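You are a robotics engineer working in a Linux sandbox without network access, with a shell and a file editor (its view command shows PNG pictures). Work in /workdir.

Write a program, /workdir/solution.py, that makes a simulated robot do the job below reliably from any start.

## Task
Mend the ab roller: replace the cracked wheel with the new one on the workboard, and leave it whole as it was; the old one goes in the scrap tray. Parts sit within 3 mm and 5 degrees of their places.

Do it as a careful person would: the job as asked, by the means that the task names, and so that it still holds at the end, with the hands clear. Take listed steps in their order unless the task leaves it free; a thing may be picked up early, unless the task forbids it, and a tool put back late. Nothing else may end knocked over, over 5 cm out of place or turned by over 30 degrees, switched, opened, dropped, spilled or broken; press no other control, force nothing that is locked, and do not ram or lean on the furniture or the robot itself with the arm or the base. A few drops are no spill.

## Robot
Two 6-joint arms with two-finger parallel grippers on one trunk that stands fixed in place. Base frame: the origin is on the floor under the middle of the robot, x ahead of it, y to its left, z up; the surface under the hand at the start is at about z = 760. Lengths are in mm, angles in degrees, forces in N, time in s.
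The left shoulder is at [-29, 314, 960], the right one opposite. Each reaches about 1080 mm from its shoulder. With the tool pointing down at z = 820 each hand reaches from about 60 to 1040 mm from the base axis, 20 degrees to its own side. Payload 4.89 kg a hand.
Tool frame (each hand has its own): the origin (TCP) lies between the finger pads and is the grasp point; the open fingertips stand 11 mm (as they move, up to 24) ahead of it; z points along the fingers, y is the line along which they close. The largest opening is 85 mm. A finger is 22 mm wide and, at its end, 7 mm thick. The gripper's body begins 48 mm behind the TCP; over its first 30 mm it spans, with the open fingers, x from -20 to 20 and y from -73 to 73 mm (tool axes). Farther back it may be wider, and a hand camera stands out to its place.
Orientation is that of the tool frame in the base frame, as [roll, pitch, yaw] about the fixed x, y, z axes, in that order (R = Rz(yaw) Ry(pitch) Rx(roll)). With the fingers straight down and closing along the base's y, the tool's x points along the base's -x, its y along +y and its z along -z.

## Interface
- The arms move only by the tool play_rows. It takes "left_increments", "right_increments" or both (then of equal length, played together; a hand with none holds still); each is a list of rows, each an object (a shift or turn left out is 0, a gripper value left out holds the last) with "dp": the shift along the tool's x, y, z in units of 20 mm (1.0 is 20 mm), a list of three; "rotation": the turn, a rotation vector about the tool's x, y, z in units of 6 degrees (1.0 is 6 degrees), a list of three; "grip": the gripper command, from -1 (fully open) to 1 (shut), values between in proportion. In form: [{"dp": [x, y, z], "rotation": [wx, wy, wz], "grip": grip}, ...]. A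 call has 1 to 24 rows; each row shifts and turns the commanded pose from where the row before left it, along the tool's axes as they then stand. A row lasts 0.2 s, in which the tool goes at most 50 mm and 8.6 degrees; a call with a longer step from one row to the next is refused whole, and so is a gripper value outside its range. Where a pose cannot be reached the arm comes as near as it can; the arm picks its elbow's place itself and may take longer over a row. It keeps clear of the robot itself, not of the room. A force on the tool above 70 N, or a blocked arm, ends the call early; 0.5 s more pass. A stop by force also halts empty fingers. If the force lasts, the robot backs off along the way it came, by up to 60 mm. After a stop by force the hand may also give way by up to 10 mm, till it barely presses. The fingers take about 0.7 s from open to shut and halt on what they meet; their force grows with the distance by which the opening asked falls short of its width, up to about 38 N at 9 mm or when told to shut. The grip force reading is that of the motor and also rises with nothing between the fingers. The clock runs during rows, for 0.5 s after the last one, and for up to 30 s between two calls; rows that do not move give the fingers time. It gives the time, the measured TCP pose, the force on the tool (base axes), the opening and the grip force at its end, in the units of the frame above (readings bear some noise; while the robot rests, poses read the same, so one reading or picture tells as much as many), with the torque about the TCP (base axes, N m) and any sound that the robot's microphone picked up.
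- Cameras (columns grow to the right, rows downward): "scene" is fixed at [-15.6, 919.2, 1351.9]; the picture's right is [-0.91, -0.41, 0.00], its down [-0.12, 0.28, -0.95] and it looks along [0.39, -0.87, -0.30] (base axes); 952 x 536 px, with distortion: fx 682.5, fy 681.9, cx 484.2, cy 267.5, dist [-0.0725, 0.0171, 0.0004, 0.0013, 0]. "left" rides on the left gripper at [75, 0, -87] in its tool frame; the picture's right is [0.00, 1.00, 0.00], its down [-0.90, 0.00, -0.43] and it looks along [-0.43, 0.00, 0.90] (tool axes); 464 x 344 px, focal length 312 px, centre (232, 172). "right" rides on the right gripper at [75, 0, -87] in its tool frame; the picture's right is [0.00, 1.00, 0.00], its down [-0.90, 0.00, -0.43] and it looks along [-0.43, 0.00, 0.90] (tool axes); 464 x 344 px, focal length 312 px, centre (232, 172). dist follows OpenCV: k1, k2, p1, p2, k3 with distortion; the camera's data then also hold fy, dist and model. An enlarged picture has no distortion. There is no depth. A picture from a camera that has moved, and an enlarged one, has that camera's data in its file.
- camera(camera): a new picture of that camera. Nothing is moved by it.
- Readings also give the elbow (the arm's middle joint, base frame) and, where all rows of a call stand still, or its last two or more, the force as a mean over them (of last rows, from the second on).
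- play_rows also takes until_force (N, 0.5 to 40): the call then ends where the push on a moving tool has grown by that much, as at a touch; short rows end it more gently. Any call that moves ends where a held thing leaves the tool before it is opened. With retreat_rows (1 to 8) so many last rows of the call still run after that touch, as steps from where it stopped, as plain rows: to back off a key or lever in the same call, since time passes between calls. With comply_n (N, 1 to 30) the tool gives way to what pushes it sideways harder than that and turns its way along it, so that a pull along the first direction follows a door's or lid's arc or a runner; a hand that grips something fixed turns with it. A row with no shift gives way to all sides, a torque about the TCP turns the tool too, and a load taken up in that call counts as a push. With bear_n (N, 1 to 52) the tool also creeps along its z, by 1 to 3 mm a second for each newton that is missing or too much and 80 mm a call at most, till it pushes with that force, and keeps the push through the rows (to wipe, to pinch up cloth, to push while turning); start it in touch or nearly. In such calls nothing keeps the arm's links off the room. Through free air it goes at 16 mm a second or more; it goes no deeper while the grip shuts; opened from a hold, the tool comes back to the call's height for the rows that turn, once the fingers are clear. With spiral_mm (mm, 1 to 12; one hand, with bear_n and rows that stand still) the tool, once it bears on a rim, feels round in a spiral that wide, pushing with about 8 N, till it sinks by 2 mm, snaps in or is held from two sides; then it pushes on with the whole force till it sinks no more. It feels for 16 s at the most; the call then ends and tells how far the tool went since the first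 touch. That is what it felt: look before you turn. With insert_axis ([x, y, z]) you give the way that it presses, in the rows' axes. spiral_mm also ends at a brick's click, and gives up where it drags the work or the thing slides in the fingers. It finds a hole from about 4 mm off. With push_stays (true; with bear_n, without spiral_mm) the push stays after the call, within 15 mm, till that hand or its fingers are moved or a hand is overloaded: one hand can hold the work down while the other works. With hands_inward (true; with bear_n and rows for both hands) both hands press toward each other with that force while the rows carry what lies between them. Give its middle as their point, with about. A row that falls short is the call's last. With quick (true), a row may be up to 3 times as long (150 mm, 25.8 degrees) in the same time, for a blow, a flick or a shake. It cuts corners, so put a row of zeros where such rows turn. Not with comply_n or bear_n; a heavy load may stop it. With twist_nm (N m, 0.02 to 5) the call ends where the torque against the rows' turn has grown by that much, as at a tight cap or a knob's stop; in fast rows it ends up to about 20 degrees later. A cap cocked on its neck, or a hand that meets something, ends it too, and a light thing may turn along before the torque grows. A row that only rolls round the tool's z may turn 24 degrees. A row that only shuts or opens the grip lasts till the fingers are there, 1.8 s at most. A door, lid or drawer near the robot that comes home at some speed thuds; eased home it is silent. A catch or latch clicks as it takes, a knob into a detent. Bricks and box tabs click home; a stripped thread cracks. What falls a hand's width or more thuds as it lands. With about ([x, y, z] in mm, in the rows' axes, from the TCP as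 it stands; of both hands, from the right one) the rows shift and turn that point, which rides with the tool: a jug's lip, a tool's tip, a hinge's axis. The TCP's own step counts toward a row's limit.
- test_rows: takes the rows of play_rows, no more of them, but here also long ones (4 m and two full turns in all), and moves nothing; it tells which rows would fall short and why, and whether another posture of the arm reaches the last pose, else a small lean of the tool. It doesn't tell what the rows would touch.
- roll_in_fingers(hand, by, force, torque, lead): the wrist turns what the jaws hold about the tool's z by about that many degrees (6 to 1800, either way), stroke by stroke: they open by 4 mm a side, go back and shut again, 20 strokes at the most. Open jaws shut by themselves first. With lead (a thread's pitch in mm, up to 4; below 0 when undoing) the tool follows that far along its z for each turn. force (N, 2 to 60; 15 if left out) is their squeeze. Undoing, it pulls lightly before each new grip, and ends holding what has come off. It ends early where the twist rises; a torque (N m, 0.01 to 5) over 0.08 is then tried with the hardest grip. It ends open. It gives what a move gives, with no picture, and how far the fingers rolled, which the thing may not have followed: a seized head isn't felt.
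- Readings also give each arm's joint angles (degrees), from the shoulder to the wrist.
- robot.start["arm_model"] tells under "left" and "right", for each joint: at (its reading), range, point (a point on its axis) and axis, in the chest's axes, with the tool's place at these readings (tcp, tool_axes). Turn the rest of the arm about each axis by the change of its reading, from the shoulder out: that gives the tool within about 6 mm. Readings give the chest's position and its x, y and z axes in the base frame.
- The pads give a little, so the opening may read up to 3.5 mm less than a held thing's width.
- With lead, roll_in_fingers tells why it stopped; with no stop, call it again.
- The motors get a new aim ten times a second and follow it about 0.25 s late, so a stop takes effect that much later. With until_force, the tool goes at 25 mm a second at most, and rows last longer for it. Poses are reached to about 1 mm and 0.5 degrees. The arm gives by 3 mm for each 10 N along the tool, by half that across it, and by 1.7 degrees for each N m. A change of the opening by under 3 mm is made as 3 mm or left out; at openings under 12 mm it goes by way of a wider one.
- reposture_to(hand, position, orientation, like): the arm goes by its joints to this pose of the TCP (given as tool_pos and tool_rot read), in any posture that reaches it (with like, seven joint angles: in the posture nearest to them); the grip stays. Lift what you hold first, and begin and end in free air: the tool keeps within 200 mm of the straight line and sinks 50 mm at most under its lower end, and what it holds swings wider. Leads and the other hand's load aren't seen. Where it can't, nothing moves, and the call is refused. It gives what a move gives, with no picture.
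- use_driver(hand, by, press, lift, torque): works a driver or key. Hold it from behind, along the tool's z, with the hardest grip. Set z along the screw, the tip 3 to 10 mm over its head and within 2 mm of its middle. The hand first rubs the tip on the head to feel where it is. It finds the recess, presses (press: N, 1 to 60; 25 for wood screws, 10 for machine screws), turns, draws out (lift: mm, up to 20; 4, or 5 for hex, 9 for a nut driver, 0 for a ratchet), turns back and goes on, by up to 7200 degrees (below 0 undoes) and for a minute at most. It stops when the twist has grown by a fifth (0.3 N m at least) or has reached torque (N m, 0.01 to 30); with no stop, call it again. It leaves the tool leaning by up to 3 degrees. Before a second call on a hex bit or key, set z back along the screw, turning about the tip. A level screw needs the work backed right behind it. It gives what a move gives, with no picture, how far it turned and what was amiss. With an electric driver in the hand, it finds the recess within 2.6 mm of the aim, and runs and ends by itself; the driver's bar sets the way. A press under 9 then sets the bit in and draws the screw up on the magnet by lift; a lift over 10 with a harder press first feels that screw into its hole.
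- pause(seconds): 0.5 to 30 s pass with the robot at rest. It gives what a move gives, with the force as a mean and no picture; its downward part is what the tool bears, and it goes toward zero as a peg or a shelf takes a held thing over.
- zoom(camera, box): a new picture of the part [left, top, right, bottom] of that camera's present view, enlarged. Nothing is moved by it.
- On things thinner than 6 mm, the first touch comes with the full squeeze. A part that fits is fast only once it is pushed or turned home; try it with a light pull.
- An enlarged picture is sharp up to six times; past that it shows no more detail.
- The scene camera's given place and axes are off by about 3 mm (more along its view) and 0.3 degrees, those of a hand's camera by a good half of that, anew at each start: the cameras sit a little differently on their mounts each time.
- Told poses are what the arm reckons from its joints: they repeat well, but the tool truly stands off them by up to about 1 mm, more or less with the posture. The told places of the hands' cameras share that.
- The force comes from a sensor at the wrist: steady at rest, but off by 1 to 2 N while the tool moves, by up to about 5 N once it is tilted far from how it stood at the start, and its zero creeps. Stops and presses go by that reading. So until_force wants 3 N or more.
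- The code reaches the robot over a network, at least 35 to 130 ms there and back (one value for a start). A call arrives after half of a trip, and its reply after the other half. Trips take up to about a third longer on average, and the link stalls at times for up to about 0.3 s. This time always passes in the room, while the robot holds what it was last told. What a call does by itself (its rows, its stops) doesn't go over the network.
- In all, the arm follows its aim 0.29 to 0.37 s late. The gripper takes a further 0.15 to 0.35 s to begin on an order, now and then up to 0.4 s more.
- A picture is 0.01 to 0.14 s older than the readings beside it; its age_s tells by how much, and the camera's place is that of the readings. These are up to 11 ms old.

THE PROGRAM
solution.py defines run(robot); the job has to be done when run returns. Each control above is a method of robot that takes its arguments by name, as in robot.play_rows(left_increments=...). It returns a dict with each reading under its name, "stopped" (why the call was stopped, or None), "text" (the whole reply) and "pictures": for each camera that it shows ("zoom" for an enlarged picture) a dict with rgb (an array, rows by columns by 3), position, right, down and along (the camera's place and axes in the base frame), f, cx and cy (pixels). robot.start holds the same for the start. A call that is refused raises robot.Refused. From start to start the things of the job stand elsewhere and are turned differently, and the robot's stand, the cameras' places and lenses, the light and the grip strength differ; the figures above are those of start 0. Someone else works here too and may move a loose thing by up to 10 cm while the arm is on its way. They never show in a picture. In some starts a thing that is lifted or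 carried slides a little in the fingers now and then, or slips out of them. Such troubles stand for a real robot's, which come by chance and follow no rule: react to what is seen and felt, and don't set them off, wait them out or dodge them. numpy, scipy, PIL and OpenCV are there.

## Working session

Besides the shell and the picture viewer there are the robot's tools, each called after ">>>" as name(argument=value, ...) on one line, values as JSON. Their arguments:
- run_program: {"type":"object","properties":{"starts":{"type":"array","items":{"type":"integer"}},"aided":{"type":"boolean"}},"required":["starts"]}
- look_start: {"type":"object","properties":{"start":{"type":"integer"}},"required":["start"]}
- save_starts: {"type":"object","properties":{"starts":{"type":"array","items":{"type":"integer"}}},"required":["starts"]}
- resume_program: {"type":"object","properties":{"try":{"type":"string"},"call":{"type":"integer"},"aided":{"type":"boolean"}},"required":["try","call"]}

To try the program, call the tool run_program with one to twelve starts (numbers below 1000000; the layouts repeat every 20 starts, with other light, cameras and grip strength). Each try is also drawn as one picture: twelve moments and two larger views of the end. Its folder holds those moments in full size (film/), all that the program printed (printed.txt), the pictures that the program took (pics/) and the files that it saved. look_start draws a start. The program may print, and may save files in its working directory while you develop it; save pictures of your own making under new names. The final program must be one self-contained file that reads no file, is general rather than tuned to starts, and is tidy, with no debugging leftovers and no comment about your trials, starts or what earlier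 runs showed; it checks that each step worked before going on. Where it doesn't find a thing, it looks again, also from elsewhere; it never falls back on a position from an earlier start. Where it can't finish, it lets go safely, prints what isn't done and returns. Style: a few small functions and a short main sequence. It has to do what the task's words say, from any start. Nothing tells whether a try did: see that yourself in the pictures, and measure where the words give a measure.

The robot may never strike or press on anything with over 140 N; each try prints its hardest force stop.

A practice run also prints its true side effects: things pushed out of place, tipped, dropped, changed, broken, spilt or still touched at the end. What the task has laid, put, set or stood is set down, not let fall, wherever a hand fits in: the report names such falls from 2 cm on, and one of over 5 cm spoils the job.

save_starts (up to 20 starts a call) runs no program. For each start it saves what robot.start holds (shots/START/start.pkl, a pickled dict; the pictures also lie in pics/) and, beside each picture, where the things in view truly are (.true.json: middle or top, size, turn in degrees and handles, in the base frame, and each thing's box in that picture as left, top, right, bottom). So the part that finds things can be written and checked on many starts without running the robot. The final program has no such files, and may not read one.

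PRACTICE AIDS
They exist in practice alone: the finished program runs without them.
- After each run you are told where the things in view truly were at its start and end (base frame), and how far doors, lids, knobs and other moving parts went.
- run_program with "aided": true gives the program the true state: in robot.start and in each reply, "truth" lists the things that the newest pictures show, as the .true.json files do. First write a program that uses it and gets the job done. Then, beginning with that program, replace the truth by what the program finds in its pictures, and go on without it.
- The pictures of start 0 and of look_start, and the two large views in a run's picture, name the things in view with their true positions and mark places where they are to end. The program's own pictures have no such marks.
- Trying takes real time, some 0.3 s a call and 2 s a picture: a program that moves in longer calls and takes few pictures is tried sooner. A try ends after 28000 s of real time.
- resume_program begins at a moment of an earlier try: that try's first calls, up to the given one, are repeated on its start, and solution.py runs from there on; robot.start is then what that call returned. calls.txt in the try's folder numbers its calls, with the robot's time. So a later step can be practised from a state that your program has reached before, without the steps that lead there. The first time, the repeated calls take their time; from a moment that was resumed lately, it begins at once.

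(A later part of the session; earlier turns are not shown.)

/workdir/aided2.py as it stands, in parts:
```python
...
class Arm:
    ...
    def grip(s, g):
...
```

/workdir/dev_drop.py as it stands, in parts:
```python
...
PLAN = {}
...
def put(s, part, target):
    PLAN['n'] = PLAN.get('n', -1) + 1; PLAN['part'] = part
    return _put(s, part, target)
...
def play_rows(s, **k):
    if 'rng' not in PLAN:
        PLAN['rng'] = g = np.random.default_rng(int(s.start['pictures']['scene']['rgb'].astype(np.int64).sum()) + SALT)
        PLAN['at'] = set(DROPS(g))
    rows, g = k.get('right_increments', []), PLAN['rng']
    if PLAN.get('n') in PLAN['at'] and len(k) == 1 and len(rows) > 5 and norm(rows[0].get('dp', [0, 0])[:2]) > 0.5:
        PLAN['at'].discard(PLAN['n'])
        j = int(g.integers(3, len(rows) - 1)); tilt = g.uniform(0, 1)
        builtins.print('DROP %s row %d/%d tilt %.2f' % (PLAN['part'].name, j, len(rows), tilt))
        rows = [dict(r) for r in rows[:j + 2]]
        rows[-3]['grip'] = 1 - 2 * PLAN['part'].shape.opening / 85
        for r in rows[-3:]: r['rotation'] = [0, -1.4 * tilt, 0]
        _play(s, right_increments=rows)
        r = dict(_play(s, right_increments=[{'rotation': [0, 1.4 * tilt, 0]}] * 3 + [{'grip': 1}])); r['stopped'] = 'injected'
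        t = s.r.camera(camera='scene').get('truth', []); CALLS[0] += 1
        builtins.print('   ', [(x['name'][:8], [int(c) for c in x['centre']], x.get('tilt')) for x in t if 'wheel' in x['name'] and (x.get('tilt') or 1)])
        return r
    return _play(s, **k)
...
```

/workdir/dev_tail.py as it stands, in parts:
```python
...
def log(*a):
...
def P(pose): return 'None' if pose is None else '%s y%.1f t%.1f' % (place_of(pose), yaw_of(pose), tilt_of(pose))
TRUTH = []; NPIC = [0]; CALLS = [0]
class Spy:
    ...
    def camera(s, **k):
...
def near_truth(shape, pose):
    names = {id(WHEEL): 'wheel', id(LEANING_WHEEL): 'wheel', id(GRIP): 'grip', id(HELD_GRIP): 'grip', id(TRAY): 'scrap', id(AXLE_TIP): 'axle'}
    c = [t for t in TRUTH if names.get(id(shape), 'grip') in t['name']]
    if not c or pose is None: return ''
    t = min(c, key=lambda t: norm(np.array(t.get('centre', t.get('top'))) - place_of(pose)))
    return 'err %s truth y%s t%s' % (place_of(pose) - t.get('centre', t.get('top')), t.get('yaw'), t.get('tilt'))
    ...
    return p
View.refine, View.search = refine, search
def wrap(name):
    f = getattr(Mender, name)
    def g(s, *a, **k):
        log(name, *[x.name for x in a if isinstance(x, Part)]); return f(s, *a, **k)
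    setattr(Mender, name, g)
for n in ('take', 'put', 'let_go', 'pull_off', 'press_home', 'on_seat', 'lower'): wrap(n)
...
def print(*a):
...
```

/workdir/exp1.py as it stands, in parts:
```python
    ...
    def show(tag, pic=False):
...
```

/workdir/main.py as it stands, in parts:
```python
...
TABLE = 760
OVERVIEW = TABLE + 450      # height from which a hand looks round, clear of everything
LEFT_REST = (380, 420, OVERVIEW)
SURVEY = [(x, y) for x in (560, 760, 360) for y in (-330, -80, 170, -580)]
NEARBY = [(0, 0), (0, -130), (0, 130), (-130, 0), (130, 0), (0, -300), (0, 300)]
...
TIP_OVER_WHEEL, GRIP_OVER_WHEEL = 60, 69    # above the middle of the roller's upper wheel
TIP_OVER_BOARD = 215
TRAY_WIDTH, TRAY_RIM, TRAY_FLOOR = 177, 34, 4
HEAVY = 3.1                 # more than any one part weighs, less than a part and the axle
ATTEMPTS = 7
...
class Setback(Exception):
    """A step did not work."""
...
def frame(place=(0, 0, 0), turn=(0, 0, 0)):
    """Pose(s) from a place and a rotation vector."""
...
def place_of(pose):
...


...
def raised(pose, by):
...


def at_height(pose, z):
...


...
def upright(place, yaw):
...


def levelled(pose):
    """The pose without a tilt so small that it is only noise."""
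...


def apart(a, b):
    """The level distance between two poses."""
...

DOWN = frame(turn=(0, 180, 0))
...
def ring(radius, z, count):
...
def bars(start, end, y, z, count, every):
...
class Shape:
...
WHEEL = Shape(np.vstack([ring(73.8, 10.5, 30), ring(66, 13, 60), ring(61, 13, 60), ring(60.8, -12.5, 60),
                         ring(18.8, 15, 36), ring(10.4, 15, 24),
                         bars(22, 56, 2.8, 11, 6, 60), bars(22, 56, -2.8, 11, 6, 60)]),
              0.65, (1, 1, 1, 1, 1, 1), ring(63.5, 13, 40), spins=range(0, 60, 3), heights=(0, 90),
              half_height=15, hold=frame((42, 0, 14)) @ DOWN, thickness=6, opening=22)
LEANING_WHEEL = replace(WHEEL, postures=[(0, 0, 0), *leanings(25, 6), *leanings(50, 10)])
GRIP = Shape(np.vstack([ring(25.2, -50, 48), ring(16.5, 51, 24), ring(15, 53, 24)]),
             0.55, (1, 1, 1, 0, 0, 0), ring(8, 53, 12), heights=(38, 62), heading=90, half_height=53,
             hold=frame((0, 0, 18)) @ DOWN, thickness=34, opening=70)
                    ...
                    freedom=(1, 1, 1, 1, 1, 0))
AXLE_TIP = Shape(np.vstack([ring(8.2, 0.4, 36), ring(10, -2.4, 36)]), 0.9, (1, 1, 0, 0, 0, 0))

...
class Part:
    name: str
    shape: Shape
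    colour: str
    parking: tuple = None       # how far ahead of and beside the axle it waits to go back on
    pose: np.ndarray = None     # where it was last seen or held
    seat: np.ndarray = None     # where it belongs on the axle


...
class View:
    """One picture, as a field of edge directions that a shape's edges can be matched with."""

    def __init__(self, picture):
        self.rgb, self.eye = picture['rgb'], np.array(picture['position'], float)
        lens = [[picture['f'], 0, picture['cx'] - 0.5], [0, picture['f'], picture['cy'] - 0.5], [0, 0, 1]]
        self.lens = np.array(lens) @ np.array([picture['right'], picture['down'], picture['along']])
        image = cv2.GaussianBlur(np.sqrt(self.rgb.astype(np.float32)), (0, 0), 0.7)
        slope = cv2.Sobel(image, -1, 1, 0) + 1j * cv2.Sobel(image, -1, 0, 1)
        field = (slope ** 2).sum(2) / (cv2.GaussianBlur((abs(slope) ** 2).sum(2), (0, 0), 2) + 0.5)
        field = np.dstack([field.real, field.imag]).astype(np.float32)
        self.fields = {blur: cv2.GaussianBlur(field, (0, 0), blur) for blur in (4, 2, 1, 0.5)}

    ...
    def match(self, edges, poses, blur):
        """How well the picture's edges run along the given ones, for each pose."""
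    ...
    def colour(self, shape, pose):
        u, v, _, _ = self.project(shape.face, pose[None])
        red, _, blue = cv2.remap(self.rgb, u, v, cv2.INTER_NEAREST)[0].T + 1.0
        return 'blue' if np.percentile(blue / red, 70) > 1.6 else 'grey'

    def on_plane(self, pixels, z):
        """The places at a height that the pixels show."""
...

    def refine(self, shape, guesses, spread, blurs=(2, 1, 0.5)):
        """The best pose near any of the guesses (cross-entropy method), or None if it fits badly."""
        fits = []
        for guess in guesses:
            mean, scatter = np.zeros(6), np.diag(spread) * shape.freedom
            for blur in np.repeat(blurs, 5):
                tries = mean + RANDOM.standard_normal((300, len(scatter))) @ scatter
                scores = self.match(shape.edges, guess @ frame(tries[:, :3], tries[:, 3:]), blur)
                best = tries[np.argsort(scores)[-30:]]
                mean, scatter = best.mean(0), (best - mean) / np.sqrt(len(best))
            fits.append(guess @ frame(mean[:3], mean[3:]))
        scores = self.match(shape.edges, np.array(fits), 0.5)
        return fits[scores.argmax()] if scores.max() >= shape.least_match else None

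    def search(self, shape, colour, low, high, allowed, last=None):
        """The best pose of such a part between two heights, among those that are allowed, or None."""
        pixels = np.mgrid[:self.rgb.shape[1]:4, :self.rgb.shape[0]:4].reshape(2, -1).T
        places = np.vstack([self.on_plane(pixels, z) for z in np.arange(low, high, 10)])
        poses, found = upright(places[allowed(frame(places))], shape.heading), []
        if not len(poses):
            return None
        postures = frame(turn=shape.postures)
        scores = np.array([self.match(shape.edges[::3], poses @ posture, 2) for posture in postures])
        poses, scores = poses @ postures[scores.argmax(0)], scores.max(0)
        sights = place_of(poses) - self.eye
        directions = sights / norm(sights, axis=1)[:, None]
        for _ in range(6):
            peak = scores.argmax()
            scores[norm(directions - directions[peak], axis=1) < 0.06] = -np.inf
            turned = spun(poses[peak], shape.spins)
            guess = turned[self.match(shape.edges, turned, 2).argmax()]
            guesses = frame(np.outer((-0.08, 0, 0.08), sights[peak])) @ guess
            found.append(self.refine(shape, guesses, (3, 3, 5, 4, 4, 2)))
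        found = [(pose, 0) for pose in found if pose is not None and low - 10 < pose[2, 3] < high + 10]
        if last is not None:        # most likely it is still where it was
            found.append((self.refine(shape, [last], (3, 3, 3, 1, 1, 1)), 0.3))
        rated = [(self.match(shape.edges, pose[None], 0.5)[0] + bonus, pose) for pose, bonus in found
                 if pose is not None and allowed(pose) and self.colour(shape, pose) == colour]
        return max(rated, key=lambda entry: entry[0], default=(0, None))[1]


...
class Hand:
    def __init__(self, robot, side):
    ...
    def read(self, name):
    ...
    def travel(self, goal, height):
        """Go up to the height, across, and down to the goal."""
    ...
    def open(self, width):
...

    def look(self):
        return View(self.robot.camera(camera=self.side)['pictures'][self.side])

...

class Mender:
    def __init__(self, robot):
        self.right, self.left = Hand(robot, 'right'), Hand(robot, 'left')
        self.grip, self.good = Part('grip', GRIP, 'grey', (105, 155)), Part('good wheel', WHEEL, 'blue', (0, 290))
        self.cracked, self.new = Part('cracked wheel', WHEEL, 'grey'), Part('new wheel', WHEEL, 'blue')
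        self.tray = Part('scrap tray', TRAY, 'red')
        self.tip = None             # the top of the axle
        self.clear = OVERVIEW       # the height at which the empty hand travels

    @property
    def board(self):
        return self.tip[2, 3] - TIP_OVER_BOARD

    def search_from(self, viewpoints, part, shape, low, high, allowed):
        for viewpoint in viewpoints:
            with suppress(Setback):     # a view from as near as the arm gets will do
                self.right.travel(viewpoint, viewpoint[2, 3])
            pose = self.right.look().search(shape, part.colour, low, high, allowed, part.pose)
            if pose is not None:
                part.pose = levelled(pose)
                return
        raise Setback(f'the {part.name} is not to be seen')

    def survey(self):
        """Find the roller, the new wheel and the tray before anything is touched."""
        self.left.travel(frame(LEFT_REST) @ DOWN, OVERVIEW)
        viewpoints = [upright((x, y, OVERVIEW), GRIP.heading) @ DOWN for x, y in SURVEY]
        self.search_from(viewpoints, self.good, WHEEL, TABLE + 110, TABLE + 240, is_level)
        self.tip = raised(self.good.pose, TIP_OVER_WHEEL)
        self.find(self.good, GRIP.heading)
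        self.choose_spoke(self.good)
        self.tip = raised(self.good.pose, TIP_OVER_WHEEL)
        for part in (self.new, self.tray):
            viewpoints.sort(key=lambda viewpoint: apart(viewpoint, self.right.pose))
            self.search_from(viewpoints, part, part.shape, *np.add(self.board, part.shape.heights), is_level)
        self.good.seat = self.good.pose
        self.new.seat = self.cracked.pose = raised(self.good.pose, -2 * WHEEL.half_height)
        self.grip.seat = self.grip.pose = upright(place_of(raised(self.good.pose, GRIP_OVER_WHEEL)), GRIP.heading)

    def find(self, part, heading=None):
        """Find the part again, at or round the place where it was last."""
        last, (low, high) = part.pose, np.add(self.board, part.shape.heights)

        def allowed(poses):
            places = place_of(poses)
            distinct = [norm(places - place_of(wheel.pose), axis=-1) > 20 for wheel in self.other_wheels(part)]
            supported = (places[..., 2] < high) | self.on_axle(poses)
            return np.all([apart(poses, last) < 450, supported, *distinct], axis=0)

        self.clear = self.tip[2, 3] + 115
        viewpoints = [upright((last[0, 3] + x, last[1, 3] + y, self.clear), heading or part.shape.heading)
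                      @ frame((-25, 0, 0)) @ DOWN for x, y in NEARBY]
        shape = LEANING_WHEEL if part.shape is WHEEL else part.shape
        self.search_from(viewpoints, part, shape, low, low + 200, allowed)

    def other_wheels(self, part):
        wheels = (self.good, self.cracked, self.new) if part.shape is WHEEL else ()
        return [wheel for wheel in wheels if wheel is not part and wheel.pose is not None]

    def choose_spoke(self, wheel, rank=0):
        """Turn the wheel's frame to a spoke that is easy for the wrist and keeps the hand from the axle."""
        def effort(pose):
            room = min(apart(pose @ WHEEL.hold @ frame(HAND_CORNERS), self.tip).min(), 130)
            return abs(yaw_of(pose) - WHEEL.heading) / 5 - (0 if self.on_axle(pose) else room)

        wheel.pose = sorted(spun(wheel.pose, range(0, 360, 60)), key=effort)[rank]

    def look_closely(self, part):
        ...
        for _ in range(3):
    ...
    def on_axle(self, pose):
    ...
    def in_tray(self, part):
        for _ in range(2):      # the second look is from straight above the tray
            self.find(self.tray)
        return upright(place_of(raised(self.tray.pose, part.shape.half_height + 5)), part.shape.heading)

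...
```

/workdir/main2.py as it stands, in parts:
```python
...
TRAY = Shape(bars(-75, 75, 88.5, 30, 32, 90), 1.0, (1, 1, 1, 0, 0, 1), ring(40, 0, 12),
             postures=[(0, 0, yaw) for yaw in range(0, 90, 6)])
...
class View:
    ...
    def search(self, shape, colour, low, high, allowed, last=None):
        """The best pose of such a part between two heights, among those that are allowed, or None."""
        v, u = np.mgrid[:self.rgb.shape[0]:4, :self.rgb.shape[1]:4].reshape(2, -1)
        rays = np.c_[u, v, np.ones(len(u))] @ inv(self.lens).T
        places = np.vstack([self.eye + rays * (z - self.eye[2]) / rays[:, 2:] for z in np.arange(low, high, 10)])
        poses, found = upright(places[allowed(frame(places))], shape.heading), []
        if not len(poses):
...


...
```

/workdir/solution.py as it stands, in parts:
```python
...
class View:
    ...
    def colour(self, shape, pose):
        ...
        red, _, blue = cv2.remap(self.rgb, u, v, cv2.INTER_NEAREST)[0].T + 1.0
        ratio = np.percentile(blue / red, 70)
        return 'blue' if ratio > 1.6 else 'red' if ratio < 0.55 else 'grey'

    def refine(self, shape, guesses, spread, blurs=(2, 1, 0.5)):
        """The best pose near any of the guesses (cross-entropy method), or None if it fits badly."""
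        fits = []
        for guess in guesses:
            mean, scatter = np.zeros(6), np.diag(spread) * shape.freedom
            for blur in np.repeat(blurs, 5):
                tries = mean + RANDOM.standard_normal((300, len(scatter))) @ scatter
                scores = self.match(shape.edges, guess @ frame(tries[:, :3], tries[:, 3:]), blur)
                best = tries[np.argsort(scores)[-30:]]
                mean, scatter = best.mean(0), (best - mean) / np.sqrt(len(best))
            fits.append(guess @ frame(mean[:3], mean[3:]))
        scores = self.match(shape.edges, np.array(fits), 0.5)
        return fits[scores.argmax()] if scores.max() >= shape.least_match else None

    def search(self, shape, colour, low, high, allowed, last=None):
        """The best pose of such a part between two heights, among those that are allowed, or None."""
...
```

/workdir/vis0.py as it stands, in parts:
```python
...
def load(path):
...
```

View /workdir/pics/tray.png

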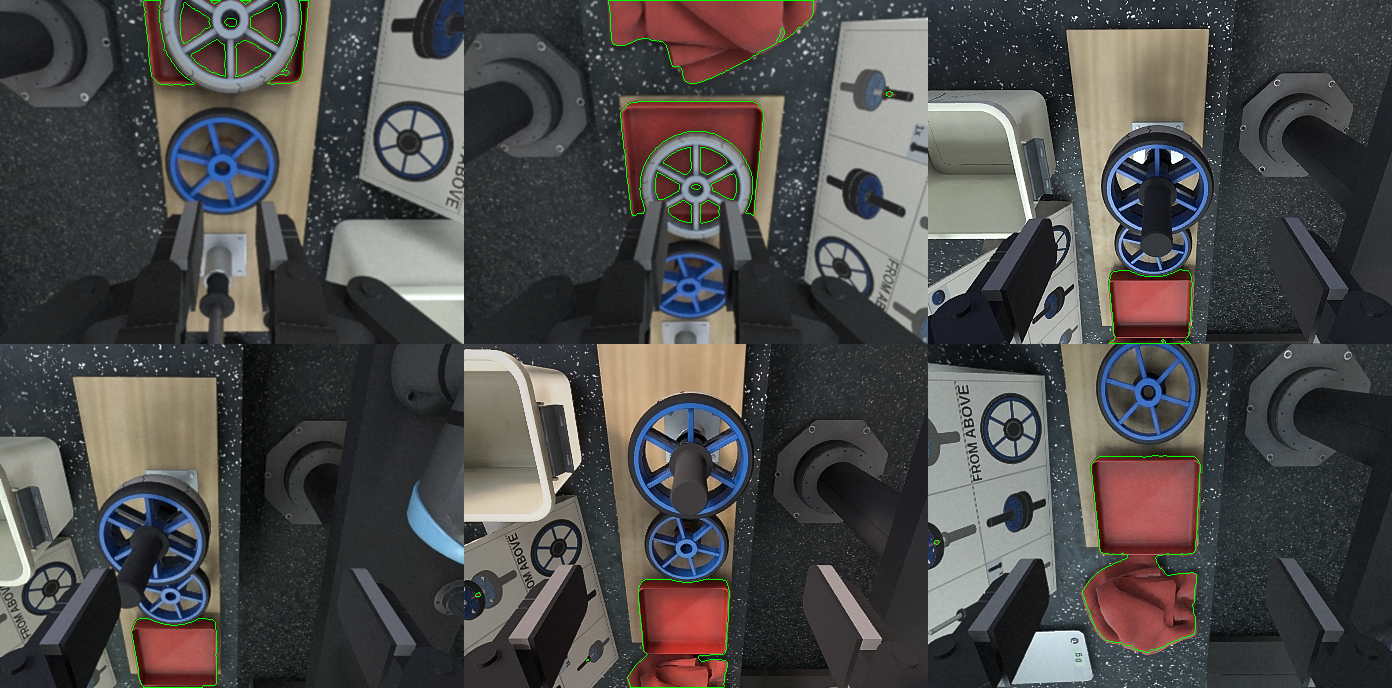

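```bash
cd /workdir; python3 - <<'E'
s=open('main.py').read()
def rep(a,b):
    global s
    assert s.count(a)==1,(s.count(a),a)
    s=s.replace(a,b)
rep("""TRAY_WIDTH, TRAY_RIM, TRAY_FLOOR = 177, 34, 4
""","")
rep("""AXLE_TIP = Shape(""","""TRAY = Shape(bars(-75, 75, 88.5, 30, 32, 90), 0.9, (1, 1, 0, 0, 0, 1), ring(45, 0, 40),
             postures=[(0, 0, yaw) for yaw in range(0, 90, 6)], heights=(4, 5))
AXLE_TIP = Shape(""")
a=s.index("        return 'blue' if np.percentile(blue / red, 70)"); b=s.index("    def refine(self")
s=s[:a]+"""        median, upper = np.percentile(blue / red, (50, 70))
        return 'blue' if upper > 1.6 else 'red' if median < 0.55 else 'grey'

"""+s[b:]
rep("""        pixels = np.mgrid[:self.rgb.shape[1]:4, :self.rgb.shape[0]:4].reshape(2, -1).T
        places = np.vstack([self.on_plane(pixels, z) for z in np.arange(low, high, 10)])
""","""        v, u = np.mgrid[:self.rgb.shape[0]:4, :self.rgb.shape[1]:4].reshape(2, -1)
        rays = np.c_[u, v, np.ones(len(u))] @ inv(self.lens).T
        places = np.vstack([self.eye + rays * (z - self.eye[2]) / rays[:, 2:] for z in np.arange(low, high, 10)])
""")
rep("def __init__(self, picture):","def __init__(self, picture, red_only=False):")
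rep("""        slope = cv2.Sobel(""","""        if red_only:        # keep just the outlines of red things
            image = np.atleast_3d(cv2.GaussianBlur(np.float32(image[..., 1] < 0.8 * image[..., 0]), (0, 0), 1.2))
            image = np.repeat(5 * image, 3, axis=2)
        slope = cv2.Sobel(""")
rep("""    def look(self):
        return View(self.robot.camera(camera=self.side)['pictures'][self.side])""","""    def look(self, red_only=False):
        return View(self.robot.camera(camera=self.side)['pictures'][self.side], red_only)""")
rep("pose = self.right.look().search(","pose = self.right.look(part is self.tray).search(")
open('main.py','w').write(s)
E
cat > t8.py <<'E'
import pickle,time
from main import *
from vis0 import load
items=pickle.load(open('tray_items.pkl','rb'))
for i,it in enumerate(items):
    if 'None' in it[5] and i%6: continue
    v=View(load(it[2]),True); out=[]
    for dz in (-5,0,5,14):
        p=v.search(TRAY,'red',778+dz,779+dz,lambda q:q[...,2,3]<779+dz)
        out.append('None' if p is None else '%s %.2f'%((place_of(p)-it[3])[:2].round(0).astype(int),v.match(TRAY.edges,p[None],.5)[0]))
    print(it[0][-2:],it[1],(v.eye-it[3])[:2].round().astype(int),*out,sep=' | ')
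E
python3 t8.py
```

```text
41 | 5 | [ -73 -476] | [  2 -17] 0.96 | [  1 -21] 1.13 | [  0 -24] 1.24 | [ -2 -31] 1.17
41 | 93 | [-8 84] | [2 2] 0.98 | [1 1] 1.04 | [-2  1] 1.57 | [-2  2] 1.44
41 | 96 | [  3 105] | [2 3] 0.97 | [1 3] 1.00 | [-2  3] 1.33 | [-2  4] 1.75
41 | 131 | [-128  105] | None | None | None | None
41 | 145 | [  3 182] | None | None | None | None
41 | 159 | [  3 -25] | None | None | None | None
41 | 172 | [  3 106] | None | None | None | None
41 | 184 | [  3 181] | None | None | None | None
41 | 198 | [   4 -195] | None | None | None | None
41 | 211 | [ 71 106] | None | None | None | None
42 | 11 | [ -23 -576] | [ -3 -23] 0.95 | [ -3 -14] 1.08 | [ -3 -18] 1.13 | [ -3 -27] 0.99
42 | 100 | [-8 87] | [3 1] 1.03 | [1 1] 1.42 | [0 2] 1.94 | [-2  2] 1.06
42 | 102 | [  0 104] | [3 2] 0.98 | [1 2] 1.21 | [0 3] 1.89 | [-1  3] 1.14
42 | 130 | [  0 100] | None | None | None | None
42 | 142 | [ -1 130] | None | None | None | None
42 | 156 | [   0 -200] | None | None | None | None
42 | 170 | [ 36 100] | None | None | None | None
42 | 184 | [-131   99] | None | None | None | None
42 | 194 | [  0 100] | None | None | None | None
42 | 198 | [  0 -38] | None | None | None | None
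42 | 212 | [ 0 92] | None | None | None | None
42 | 216 | [ -2 130] | None | None | None | None
42 | 218 | [ 0 95] | None | None | None | None
43 | 10 | [-123 -580] | None | [ -2 -11] 0.90 | [ -2 -16] 1.04 | [ -5 -25] 1.13
43 | 100 | [-8 92] | [3 0] 0.98 | [1 0] 1.02 | [-1  0] 1.43 | [-1  1] 1.66
43 | 102 | [ -1 104] | None | [2 0] 1.02 | [-1  0] 1.54 | [-1  2] 1.58
43 | 131 | [-2 97] | [ 3 -1] 0.98 | [1 0] 1.06 | [-1  0] 1.53 | [-1  1] 1.61
43 | 133 | [-2 97] | [2 0] 0.98 | [1 0] 1.01 | [-1  0] 1.44 | [-1  1] 1.68
44 | 5 | [ -23 -476] | None | [ -1 -19] 0.91 | [  0 -23] 1.07 | [  0 -30] 1.27
44 | 89 | [ 2 94] | None | [-3  2] 0.98 | [-2  2] 1.13 | [0 3] 1.87
44 | 91 | [  0 105] | [ 4 -6] 0.97 | [3 3] 0.97 | [2 3] 1.09 | [0 4] 1.90
44 | 111 | [ -6 -48] | None | None | None | None
44 | 116 | [  0 230] | None | None | [-2 12] 0.97 | [-1 15] 1.38
44 | 118 | [ -1 101] | [ 4 -6] 0.97 | [3 2] 0.98 | [1 2] 1.10 | [0 4] 1.88
45 | 11 | [ -24 -228] | [ -2 -11] 1.10 | [ -1 -12] 1.33 | [ -2 -13] 1.44 | [ -2 -14] 1.31
45 | 100 | [-4 97] | [2 5] 0.98 | [0 4] 1.15 | [-1  5] 1.84 | [-2  5] 1.20
45 | 102 | [ -2 103] | [2 5] 0.98 | [0 4] 1.16 | [-1  4] 1.80 | [-2  5] 1.24
45 | 130 | [ -2 103] | [2 4] 0.99 | [0 4] 1.16 | [-1  5] 1.80 | [-1  6] 1.28
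45 | 132 | [ -2 102] | [2 5] 0.98 | [0 5] 1.13 | [-1  5] 1.81 | [-1  6] 1.24
46 | 10 | [-123 -527] | None | [ -1 -27] 1.01 | [ -2 -31] 1.12 | [ -4 -39] 1.12
46 | 99 | [-1 91] | [3 2] 1.00 | [2 2] 1.27 | [0 2] 1.89 | [0 3] 1.13
46 | 101 | [  0 100] | [3 2] 1.00 | [2 2] 1.27 | [1 2] 1.90 | [0 4] 1.12
46 | 130 | [  0 100] | [-2  3] 1.02 | [-1  3] 1.12 | [1 4] 1.57 | None
46 | 132 | [ 15 107] | [-2  4] 1.06 | [-1  3] 1.16 | [1 4] 1.60 | [0 5] 1.05
46 | 161 | [ 16 107] | None | None | [36  4] 0.91 | None
46 | 162 | [ 16 107] | None | None | [36  4] 0.90 | None
46 | 169 | [ 18 108] | None | None | None | None
46 | 170 | [ 18 108] | None | None | [36  4] 0.91 | None
46 | 177 | [ 18 107] | None | None | None | None
46 | 178 | [ 18 107] | None | None | None | None
```

```bash
cd /workdir; python3 - <<'E'
s=open('main.py').read()
def rep(a,b):
    global s
    assert s.count(a)==1,(s.count(a),a)
    s=s.replace(a,b)
rep("""TRAY = Shape(bars(-75, 75, 88.5, 30, 32, 90), 0.9, (1, 1, 0, 0, 0, 1), ring(45, 0, 40),
             postures=[(0, 0, yaw) for yaw in range(0, 90, 6)], heights=(4, 5))
""","")
rep("""TIP_OVER_BOARD = 215
""","""TIP_OVER_BOARD = 215
TRAY_WIDTH, TRAY_RIM, TRAY_FLOOR = 180, 34, 4
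""")
rep("""        median, upper = np.percentile(blue / red, (50, 70))
        return 'blue' if upper > 1.6 else 'red' if median < 0.55 else 'grey'
""","""        ratio = np.percentile(blue / red, 70)
        return 'blue' if ratio > 1.6 else 'red' if ratio < 0.55 else 'grey'

    def on_plane(self, pixels, z):
        \"\"\"The places at a height that the pixels show.\"\"\"
        rays = np.c_[pixels, np.ones(len(pixels))] @ inv(self.lens).T
        return self.eye + rays * (z - self.eye[2]) / rays[:, 2:]

    def red_square(self, width, z):
        \"\"\"The middle of a red outline that is a square of that width at that height, or None.\"\"\"
        red, green, _ = np.moveaxis(cv2.GaussianBlur(self.rgb, (0, 0), 0.7) + 4.0, 2, 0)
        for outline in cv2.findContours(np.uint8(green < 0.62 * red), cv2.RETR_EXTERNAL, cv2.CHAIN_APPROX_NONE)[0]:
            hull = cv2.convexHull(np.float32(self.on_plane(outline[:, 0], z)[:, :2]))
            middle, sides, _ = cv2.minAreaRect(hull)
            if width - 10 < min(sides) and max(sides) < width + 20 and cv2.contourArea(hull) > 0.88 * np.prod(sides):
                return frame((*middle, z))
        return None
""")
rep("""        v, u = np.mgrid[:self.rgb.shape[0]:4, :self.rgb.shape[1]:4].reshape(2, -1)
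        rays = np.c_[u, v, np.ones(len(u))] @ inv(self.lens).T
        places = np.vstack([self.eye + rays * (z - self.eye[2]) / rays[:, 2:] for z in np.arange(low, high, 10)])
""","""        pixels = np.mgrid[:self.rgb.shape[1]:4, :self.rgb.shape[0]:4].reshape(2, -1).T
        places = np.vstack([self.on_plane(pixels, z) for z in np.arange(low, high, 10)])
""")
rep("def __init__(self, picture, red_only=False):","def __init__(self, picture):")
rep("""        if red_only:        # keep just the outlines of red things
            image = np.atleast_3d(cv2.GaussianBlur(np.float32(image[..., 1] < 0.8 * image[..., 0]), (0, 0), 1.2))
            image = np.repeat(5 * image, 3, axis=2)
""","")
rep("""    def look(self, red_only=False):
        return View(self.robot.camera(camera=self.side)['pictures'][self.side], red_only)""","""    def look(self):
        return View(self.robot.camera(camera=self.side)['pictures'][self.side])""")
a=s.index("class Mender:"); b=s.index("    def other_wheels(self")
s=s[:a]+'''class Mender:
    def __init__(self, robot):
        self.right, self.left = Hand(robot, 'right'), Hand(robot, 'left')
        self.grip, self.good = Part('grip', GRIP, 'grey', (105, 155)), Part('good wheel', WHEEL, 'blue', (0, 290))
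        self.cracked, self.new = Part('cracked wheel', WHEEL, 'grey'), Part('new wheel', WHEEL, 'blue')
        self.tray = Part('scrap tray')
        self.tip = None             # the top of the axle

    @property
    def board(self):
        return self.tip[2, 3] - TIP_OVER_BOARD

    @property
    def clear(self):
        """The height at which the empty hand travels."""
        return self.tip[2, 3] + 115

    def views_round(self, pose, heading):
        return [upright((pose[0, 3] + x, pose[1, 3] + y, self.clear), heading) @ frame((-25, 0, 0)) @ DOWN
                for x, y in NEARBY]

    def search_from(self, viewpoints, part, spot):
        """Look from one viewpoint after another till spot(view) gives the part's pose."""
        for viewpoint in viewpoints:
            with suppress(Setback):     # a view from as near as the arm gets will do
                self.right.travel(viewpoint, viewpoint[2, 3])
            pose = spot(self.right.look())
            if pose is not None:
                part.pose = levelled(pose)
                return
        raise Setback(f'the {part.name} is not to be seen')

    def survey(self):
        """Find the roller, the new wheel and the tray before anything is touched."""
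        self.left.travel(frame(LEFT_REST) @ DOWN, OVERVIEW)
        viewpoints = [upright((x, y, OVERVIEW), GRIP.heading) @ DOWN for x, y in SURVEY]
        for wheel, low, high in ((self.good, TABLE + 110, TABLE + 240), (self.new, TABLE + 15, TABLE + 85)):
            self.search_from(viewpoints, wheel, lambda view: view.search(WHEEL, wheel.colour, low, high, is_level))
            viewpoints.sort(key=lambda viewpoint: apart(viewpoint, self.right.pose))
        self.tip = raised(self.good.pose, TIP_OVER_WHEEL)
        self.find(self.good, GRIP.heading)
        self.choose_spoke(self.good)
        self.tip = raised(self.good.pose, TIP_OVER_WHEEL)
        self.good.seat = self.good.pose
        self.new.seat = self.cracked.pose = raised(self.good.pose, -2 * WHEEL.half_height)
        self.grip.seat = self.grip.pose = upright(place_of(raised(self.good.pose, GRIP_OVER_WHEEL)), GRIP.heading)
        self.find_tray(frame(2 * place_of(self.new.pose) - place_of(self.tip)))     # first look further along the board

    def find_tray(self, near):
        self.search_from(self.views_round(near, WHEEL.heading), self.tray,
                         lambda view: view.red_square(TRAY_WIDTH, self.board + TRAY_RIM))

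    def find(self, part, heading=None):
        """Find the part again, at or round the place where it was last."""
        last, (low, high) = part.pose, np.add(self.board, part.shape.heights)
        shape = LEANING_WHEEL if part.shape is WHEEL else part.shape

        def allowed(poses):
            places = place_of(poses)
            distinct = [norm(places - place_of(wheel.pose), axis=-1) > 20 for wheel in self.other_wheels(part)]
            supported = (places[..., 2] < high) | self.on_axle(poses)
            return np.all([apart(poses, last) < 450, supported, *distinct], axis=0)

        self.search_from(self.views_round(last, heading or shape.heading), part,
                         lambda view: view.search(shape, part.colour, low, low + 200, allowed, last))

'''+s[b:]
rep("""            self.find(self.tray)
        return upright(place_of(raised(self.tray.pose, part.shape.half_height + 5)), part.shape.heading)""",
"""            self.find_tray(self.tray.pose)
        height = self.board + TRAY_FLOOR + part.shape.half_height + 5
        return upright(place_of(at_height(self.tray.pose, height)), part.shape.heading)""")
rep("""    shape: Shape
    colour: str
""","""    shape: Shape = None
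    colour: str = None
""")
open('main.py','w').write(s)
t=open('dev_tail.py').read()
t=t.replace(" id(TRAY): 'scrap',","")
t=t.replace("View.refine, View.search = refine, search","""View.refine, View.search = refine, search
_rs = View.red_square
def rs(s, *a):
    p = _rs(s, *a); c = [t for t in TRUTH if 'scrap' in t['name']]
    log('    tray', P(p), (place_of(p) - c[0].get('centre', c[0].get('top'))) if c and p is not None else ''); return p
View.red_square = rs""")
open('dev_tail.py','w').write(t)
d=open('dev_drop.py').read()
d=d.replace("PLAN['part'] = part","PLAN['part'] = part; PLAN['hand'] = s.right").replace("if PLAN.get('n') in PLAN['at'] and","if PLAN.get('n') in PLAN['at'] and PLAN['hand'].part and")
open('dev_drop.py','w').write(d)
E
grep -n "bars(" main.py; cat main.py dev_tail.py > solution.py; python3 -c "import solution"; rm -f log.txt
```

```text
97:def bars(start, end, y, z, count, every):
124:                         bars(22, 56, 2.8, 11, 6, 60), bars(22, 56, -2.8, 11, 6, 60)]),
```

>>> run_program(starts=[47,48,49,50], aided=true)

```text
start 47: the program ran to its end; ended at 417 s after 221 calls; force stops 0; side effects: none; picture: runs/019_start47/film.png
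truly, at the start (base frame, mm): wheel middle [475.0, -120.0, 814.0], turned -76.0 degrees; wheel middle [465.0, -305.0, 929.0], turned -90.0 degrees; roller grip middle [465.0, -305.0, 998.0], turned -90.0 degrees; cracked wheel middle [465.0, -305.0, 899.0], turned -90.0 degrees; scrap top [483.0, 72.0, 778.0], turned -90.0 degrees; scrap tray middle [483.0, 72.0, 791.0], turned -90.0 degrees; roller leaflet middle [738.0, 39.0, 893.0], turned -89.0 degrees; workboard middle [495.0, -165.0, 798.0], turned -90.0 degrees; roller axle middle [465.0, -305.0, 883.0], turned -90.0 degrees; A-marked box front latch middle [633.0, -323.0, 911.0], turned to 165.0 degrees (shut 0.0, open 165.0); grey latch tongue middle [623.0, -323.0, 904.0], turned to 0.0 degrees (shut 0.0, open 20.0)
truly, at the end (base frame, mm): wheel middle [465.0, -305.0, 899.0], turned -89.0 degrees; wheel middle [464.0, -306.0, 929.0], turned -90.0 degrees; roller grip middle [465.0, -306.0, 998.0], turned -90.0 degrees; cracked wheel middle [482.0, 72.0, 793.0], turned -90.0 degrees; scrap top [483.0, 72.0, 778.0], turned -90.0 degrees; A-marked box front latch middle [633.0, -323.0, 911.0], turned to 165.0 degrees (shut 0.0, open 165.0); grey latch tongue middle [623.0, -323.0, 904.0], turned to 0.0 degrees (shut 0.0, open 20.0); roller axle middle [465.0, -306.0, 883.0], turned -89.0 degrees
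truly, parts that move: A-marked box front latch turns from 0 (shut) to 165 (open) degrees: 165 at the start, 165 to 165 on the way, 165 at the end; grey latch tongue turns from 0 (shut) to 20 (open) degrees: 0 at the start, 0 to 0 on the way, 0 at the end; collar grip turns from 0 (shut) to 40 (open) degrees: -0 at the start, -0 to -0 on the way, -0 at the end; kitchen scale tare button slides from 0 (shut) to 2 (open) mm: -0 at the start, -0 to -0 on the way, -0 at the end
The ab roller is mended. #221

start 48: the program ran to its end; ended at 420 s after 216 calls; force stops 0; side effects: none; picture: runs/019_start48/film.png
truly, at the start (base frame, mm): wheel middle [525.0, -170.0, 814.0], turned -76.0 degrees; wheel middle [515.0, -355.0, 929.0], turned -90.0 degrees; roller grip middle [515.0, -355.0, 998.0], turned -90.0 degrees; cracked wheel middle [515.0, -355.0, 899.0], turned -90.0 degrees; scrap top [533.0, 22.0, 778.0], turned -90.0 degrees; A-marked box front latch middle [683.0, -374.0, 911.0], turned to 165.0 degrees (shut 0.0, open 165.0); grey latch tongue middle [673.0, -374.0, 904.0], turned to 0.0 degrees (shut 0.0, open 20.0); roller axle middle [515.0, -355.0, 883.0], turned -90.0 degrees
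truly, at the end (base frame, mm): wheel middle [515.0, -354.0, 899.0], turned -90.0 degrees; wheel middle [515.0, -355.0, 929.0], turned -89.0 degrees; roller grip middle [516.0, -355.0, 998.0], turned -88.0 degrees; cracked wheel middle [532.0, 23.0, 793.0], turned -91.0 degrees; scrap top [533.0, 22.0, 778.0], turned -90.0 degrees; A-marked box front latch middle [683.0, -374.0, 911.0], turned to 165.0 degrees (shut 0.0, open 165.0); grey latch tongue middle [673.0, -374.0, 904.0], turned to 0.0 degrees (shut 0.0, open 20.0); roller axle middle [516.0, -355.0, 883.0], turned -89.0 degrees
truly, parts that move: A-marked box front latch turns from 0 (shut) to 165 (open) degrees: 165 at the start, 165 to 165 on the way, 165 at the end; grey latch tongue turns from 0 (shut) to 20 (open) degrees: 0 at the start, 0 to 0 on the way, 0 at the end; collar grip turns from 0 (shut) to 40 (open) degrees: -0 at the start, -0 to -0 on the way, -0 at the end; collar grip turns from 0 (shut) to 40 (open) degrees: -0 at the start, -0 to -0 on the way, -0 at the end; collar grip turns from 0 (shut) to 40 (open) degrees: -0 at the start, -0 to -0 on the way, -0 at the end; kitchen scale tare button slides from 0 (shut) to 2 (open) mm: -0 at the start, -0 to -0 on the way, -0 at the end
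The ab roller is mended. #216

start 49: the program ran to its end; ended at 496 s after 256 calls; force stops 0; side effects: none; picture: runs/019_start49/film.png
truly, at the start (base frame, mm): wheel middle [575.0, 30.0, 814.0], turned -76.0 degrees; wheel middle [565.0, -155.0, 929.0], turned -90.0 degrees; roller grip middle [565.0, -155.0, 998.0], turned -90.0 degrees; cracked wheel middle [565.0, -155.0, 899.0], turned -90.0 degrees; scrap top [583.0, 222.0, 778.0], turned -90.0 degrees; roller axle middle [565.0, -155.0, 883.0], turned -90.0 degrees; grey latch tongue middle [723.0, -174.0, 904.0], turned to 0.0 degrees (shut 0.0, open 20.0); A-marked box front latch middle [733.0, -174.0, 911.0], turned to 165.0 degrees (shut 0.0, open 165.0)
truly, at the end (base frame, mm): wheel middle [565.0, -156.0, 899.0], turned -90.0 degrees; wheel middle [565.0, -156.0, 929.0], turned -90.0 degrees; roller grip middle [565.0, -156.0, 998.0], turned -83.0 degrees; cracked wheel middle [582.0, 222.0, 793.0], turned -90.0 degrees; scrap top [583.0, 222.0, 778.0], turned -90.0 degrees; A-marked box front latch middle [733.0, -174.0, 911.0], turned to 165.0 degrees (shut 0.0, open 165.0); grey latch tongue middle [723.0, -174.0, 904.0], turned to 0.0 degrees (shut 0.0, open 20.0); roller axle middle [565.0, -156.0, 883.0], turned -90.0 degrees
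truly, parts that move: grey latch tongue turns from 0 (shut) to 20 (open) degrees: 0 at the start, 0 to 0 on the way, 0 at the end; A-marked box front latch turns from 0 (shut) to 165 (open) degrees: 165 at the start, 165 to 165 on the way, 165 at the end; grey latch tongue turns from 0 (shut) to 20 (open) degrees: 0 at the start, 0 to 0 on the way, 0 at the end; grey latch tongue turns from 0 (shut) to 20 (open) degrees: 0 at the start, 0 to 0 on the way, 0 at the end; kitchen scale tare button slides from 0 (shut) to 2 (open) mm: -0 at the start, -0 to -0 on the way, -0 at the end
Setback with the grip: it slipped out of the fingers #35
Setback with the cracked wheel: it slipped out of the fingers #115
The ab roller is mended. #256

start 50: the program ran to its end; ended at 442 s after 224 calls; force stops 0; side effects: none; picture: runs/019_start50/film.png
truly, at the start (base frame, mm): wheel middle [675.0, -70.0, 814.0], turned -76.0 degrees; wheel middle [665.0, -255.0, 929.0], turned -90.0 degrees; roller grip middle [665.0, -255.0, 998.0], turned -90.0 degrees; cracked wheel middle [665.0, -255.0, 899.0], turned -90.0 degrees; scrap top [683.0, 122.0, 778.0], turned -90.0 degrees; roller axle middle [665.0, -255.0, 883.0], turned -90.0 degrees
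truly, at the end (base frame, mm): wheel middle [665.0, -255.0, 899.0], turned -90.0 degrees; wheel middle [665.0, -254.0, 929.0], turned -90.0 degrees; roller grip middle [665.0, -254.0, 998.0], turned -90.0 degrees; cracked wheel middle [681.0, 122.0, 793.0], turned -90.0 degrees; scrap top [683.0, 122.0, 778.0], turned -90.0 degrees; A-marked box front latch middle [833.0, -273.0, 911.0], turned to 165.0 degrees (shut 0.0, open 165.0); grey latch tongue middle [823.0, -273.0, 904.0], turned to 0.0 degrees (shut 0.0, open 20.0); roller axle middle [665.0, -254.0, 883.0], turned -90.0 degrees
truly, parts that move: grey latch tongue turns from 0 (shut) to 20 (open) degrees: 0 at the start, 0 to 0 on the way, 0 at the end; A-marked box front latch turns from 0 (shut) to 165 (open) degrees: 165 at the start, 165 to 165 on the way, 165 at the end; kitchen scale tare button slides from 0 (shut) to 2 (open) mm: -0 at the start, -0 to -0 on the way, -0 at the end
The ab roller is mended. #224
```

```bash
cd /workdir; sed -n 1,75p runs/019_start49/log.txt | cut -c1-200; grep -h "tray" runs/019_start*/log.txt
```

```text
  #1 l n7   -> t2 [379.5, 420.1, 1209.5] [-179.8, 0.1, 179.9] F[-0.1, -0.4, -0.1] w85.3 
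  #2 r n1   -> t3 [485.7, -279.8, 1209.4] [-180.0, 0.0, 179.9] F[-1.6, 0.0, -1.0] w85.3 
  #3 r n12   -> t6 [560.0, -330.0, 1210.1] [179.8, 0.0, -89.9] F[0.3, 0.0, -0.9] w85.3 
  #4 picture
    search blue [ 563.8 -155.2  932.4] y-89.9 t0.3 s0.71 err [-1.2 -0.2  3.4] truth y-90.0 t0 4.7s
  #5 picture
    search blue None   4.0s
  #6 r n6   -> t13 [759.5, -329.2, 1210.4] [179.9, 0.1, -89.9] F[-0.8, -0.6, -0.7] w85.3 
  #7 picture
    search blue [573.   33.7 814.1] y-76.2 t1.8 s0.66 err [-2.   3.7  0.1] truth y-76.0 t0 3.6s
  #8 r n7   -> t17 [565.0, -180.3, 1106.8] [-179.8, 0.0, -90.0] F[-1.1, 0.1, -0.6] w85.3 
  #9 picture
    search blue [ 563.7 -154.7  932.1] y-89.9 t0.5 s0.90 err [-1.3  0.3  3.1] truth y-90.0 t0 14.2s
  #10 r n23   -> t32 [582.0, 227.1, 1104.7] [179.7, 0.1, 97.7] F[0.0, 0.5, 0.2] w85.3 
  #11 picture
    tray [583.3 221.3 811.1] y0.0 t0.0 [ 0.3 -0.7 33.1]
take grip
  #12 r n1 -0.6470588235294117  -> t34 [582.0, 227.0, 1104.8] [179.7, 0.1, 97.7] F[0.0, 0.3, -0.1] w70.4 
  #13 r n22   -> t39 [563.0, -179.6, 1105.6] [180.0, 0.0, -90.1] F[-0.8, 0.7, -0.6] w70.4 
  #14 picture
    search grey [ 563.6 -153.8 1000.2] y90.0 t0.0 s0.82 err [-1.4  1.2  2.2] truth y-90.0 t0 0.6s
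  #15 r n1   -> t41 [563.5, -153.3, 1107.0] [179.9, 0.0, -90.3] F[-0.3, -0.6, -0.2] w70.4 
  #16 r n3   -> t42 [563.5, -153.4, 1107.1] [179.9, 0.1, -90.3] F[0.0, -0.7, -0.4] w70.4 
  #17 r n1  {'until_force': 8} -> t43 [563.7, -153.7, 1106.3] [179.9, 0.1, -89.7] F[-0.6, 0.0, -0.6] w70.4 
  #18 picture
    refine [ 563.6 -153.6  999.3] y90.0 t0.0 s0.69 err [-1.4  1.4  1.3] truth y-90.0 t0
  #19 r n18  {'until_force': 8} -> t47 [563.9, -153.9, 1018.1] [-179.8, -0.3, -89.8] F[0.3, -0.1, -0.1] w70.4 
  #20 r n1 1.0  -> t49 [563.9, -153.9, 1018.5] [-179.7, -0.3, -90.1] F[0.7, -0.2, 0.3] w33.6 
pull_off
  #21 l n1 1.0  -> t51 [379.6, 419.9, 1209.5] [-180.0, 0.0, 179.9] F[0.0, -0.2, -0.2] w0.0 
  #22 l n14   -> t55 [464.7, -97.0, 1049.9] [179.7, 39.7, 150.0] F[-1.5, -0.3, -0.7] w0.0 
  #23 l n5   -> t56 [516.6, -128.6, 984.6] [-180.0, 40.3, 150.1] F[-1.3, -0.3, -0.8] w0.0 
  #24 l n6  {'until_force': 8} -> t59 [515.7, -127.3, 963.7] [180.0, 40.7, 150.2] F[-1.0, -0.1, -0.1] w0.0 stopped in row 6 (left hand): the force on the tool changed by as much as was asked; the comm
  #25 r n13   -> t62 [564.0, -153.4, 1047.9] [-179.7, -0.3, -90.1] F[-0.3, -0.5, -1.9] w33.2 
      ['heard: pop']
  #26 r n3   -> t63 [564.1, -153.5, 1048.0] [-179.7, -0.3, -90.1] F[-0.2, -0.6, -2.1] w33.2 
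  #27 l n3   -> t65 [465.3, -97.4, 1049.6] [-179.8, 39.6, 150.3] F[-1.5, -0.2, -1.0] w0.0 
  #28 l n14   -> t68 [381.8, 419.2, 1211.3] [-179.7, -0.2, 179.7] F[0.1, -0.3, -0.5] w0.0 
  #29 picture
    refine [ 563.  -154.9 1031.7] y90.0 t0.5 s0.97 err [-1.   0.1  4.7] truth y-90.0 t0
put grip
  #30 r n2   -> t70 [564.2, -153.5, 1074.9] [-179.8, -0.3, -90.1] F[-0.3, -0.1, -1.7] w33.2 
  #31 r n3   -> t71 [564.2, -153.5, 1074.8] [-179.8, -0.3, -90.1] F[-0.4, -0.1, -1.7] w33.2 
    load 1.3
  #32 r n2   -> t72 [564.1, -153.5, 1101.2] [-179.8, -0.3, -90.1] F[-0.3, -0.3, -0.6] w33.2 
  #33 r n3   -> t74 [564.1, -153.5, 1101.1] [-179.8, -0.3, -90.1] F[-0.3, -0.2, -0.7] w33.2 
    load 0.3
  #34 picture
    refine [ 562.7 -154.4 1084.4] y90.0 t0.4 s1.02 err [-1.3  0.6  4.4] truth y-90.0 t0
  #35 r n10   -> t77 [669.5, -309.2, 1102.7] [-179.8, -0.3, -90.1] F[-0.5, 0.6, -1.3] w0.0 stopped in row 10 (right hand): the held thing left the tool; the commanded pose is now the measured one
      ['heard: thud']
PRINT Setback with the grip: it slipped out of the fingers
let_go grip
  #36 r n1 -0.6470588235294117  -> t79 [669.4, -309.1, 1102.7] [-179.8, -0.3, -90.1] F[-0.2, 0.7, -1.3] w70.0 
  #37 r n1   -> t80 [669.6, -309.2, 1107.0] [-179.8, -0.3, -90.1] F[-0.5, 0.3, -1.1] w70.0 
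take grip
  #38 r n1 -0.6470588235294117  -> t81 [669.6, -309.2, 1106.9] [-179.8, -0.3, -90.1] F[-0.2, 0.3, -1.1] w70.0 
  #39 r n1   -> t82 [667.6, -335.1, 1106.8] [179.9, 0.2, -90.1] F[-0.2, 0.9, -0.9] w70.0 
  #40 picture
    search grey [ 669.7 -313.5  825.3] y90.0 t0.0 s1.41 err [-1.3  1.5 -1.7] truth y-81.0 t0 0.7s
  #41 r n1   -> t83 [670.3, -313.4, 1107.4] [-179.8, -0.4, -90.1] F[-1.0, -1.0, -1.9] w70.0 
  #42 r n24  {'until_force': 8} -> t89 [670.4, -313.5, 990.3] [179.9, 0.1, -90.1] F[0.1, 0.5, 0.4] w70.0 
  #43 r n12  {'until_force': 8} -> t92 [670.4, -313.8, 931.4] [179.9, 0.1, -90.1] F[-0.8, -0.3, -0.6] w70.0 
  #44 r n3   -> t93 [670.3, -313.8, 931.4] [179.9, 0.1, -90.1] F[-0.8, -0.2, -0.8] w70.0 
  #45 picture
    refine [ 669.8 -314.5  829.4] y90.0 t0.0 s1.46 err [-1.2  0.5  2.4] truth y-81.0 t0
  #46 r n17  {'until_force': 8} -> t98 [670.0, -313.4, 848.6] [179.9, 0.1, -89.6] F[-0.6, 0.2, -0.9] w70.0 
  #47 r n1 1.0  -> t100 [670.0, -313.4, 848.2] [179.9, 0.1, -89.6] F[0.0, -0.3, -0.4] w33.2 
  #48 picture
    refine [ 668.5 -314.9  830.7] y90.0 t0.2 s1.46 err [-1.5  0.1  3.7] truth y-82.0 t0
put grip
  #49 r n17   -> t104 [669.3, -313.4, 1102.6] [179.9, 0.1, -89.6] F[0.0, 0.1, -2.1] w32.8 
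  #50 picture
    refine [ 668.6 -315.1 1086. ] y90.0 t0.0 s1.24 err [-1.4 -0.1  4. ] truth y-82.0 t0
  #51 r n1   -> t105 [670.0, -308.4, 1101.4] [179.9, 0.1, -89.6] F[-0.2, -0.5, -0.9] w32.8 
    tray [480.3  71.4 806.7] y0.0 t0.0 [-2.7 -0.6 28.7]
    tray [480.   71.5 806.7] y0.0 t0.0 [-3.  -0.5 28.7]
    tray [480.4  71.5 806.7] y0.0 t0.0 [-2.6 -0.5 28.7]
    tray [532.   21.3 807.9] y0.0 t0.0 [-1.  -0.7 29.9]
    tray [532.   22.9 807.9] y0.0 t0.0 [-1.   0.9 29.9]
    tray [531.9  21.9 807.9] y0.0 t0.0 [-1.1 -0.1 29.9]
    tray [583.3 221.3 811.1] y0.0 t0.0 [ 0.3 -0.7 33.1]
    tray [582.8 220.7 811.1] y0.0 t0.0 [-0.2 -1.3 33.1]
    tray [582.8 221.1 811.1] y0.0 t0.0 [-0.2 -0.9 33.1]
    tray [582.9 221.1 811.1] y0.0 t0.0 [-0.1 -0.9 33.1]
    tray [583.  220.7 811.1] y0.0 t0.0 [-0.  -1.3 33.1]
    tray [680.2 122.9 809.1] y0.0 t0.0 [-2.8  0.9 31.1]
    tray [680.2 124.1 809.1] y0.0 t0.0 [-2.8  2.1 31.1]
    tray [680.2 123.8 809.1] y0.0 t0.0 [-2.8  1.8 31.1]
```

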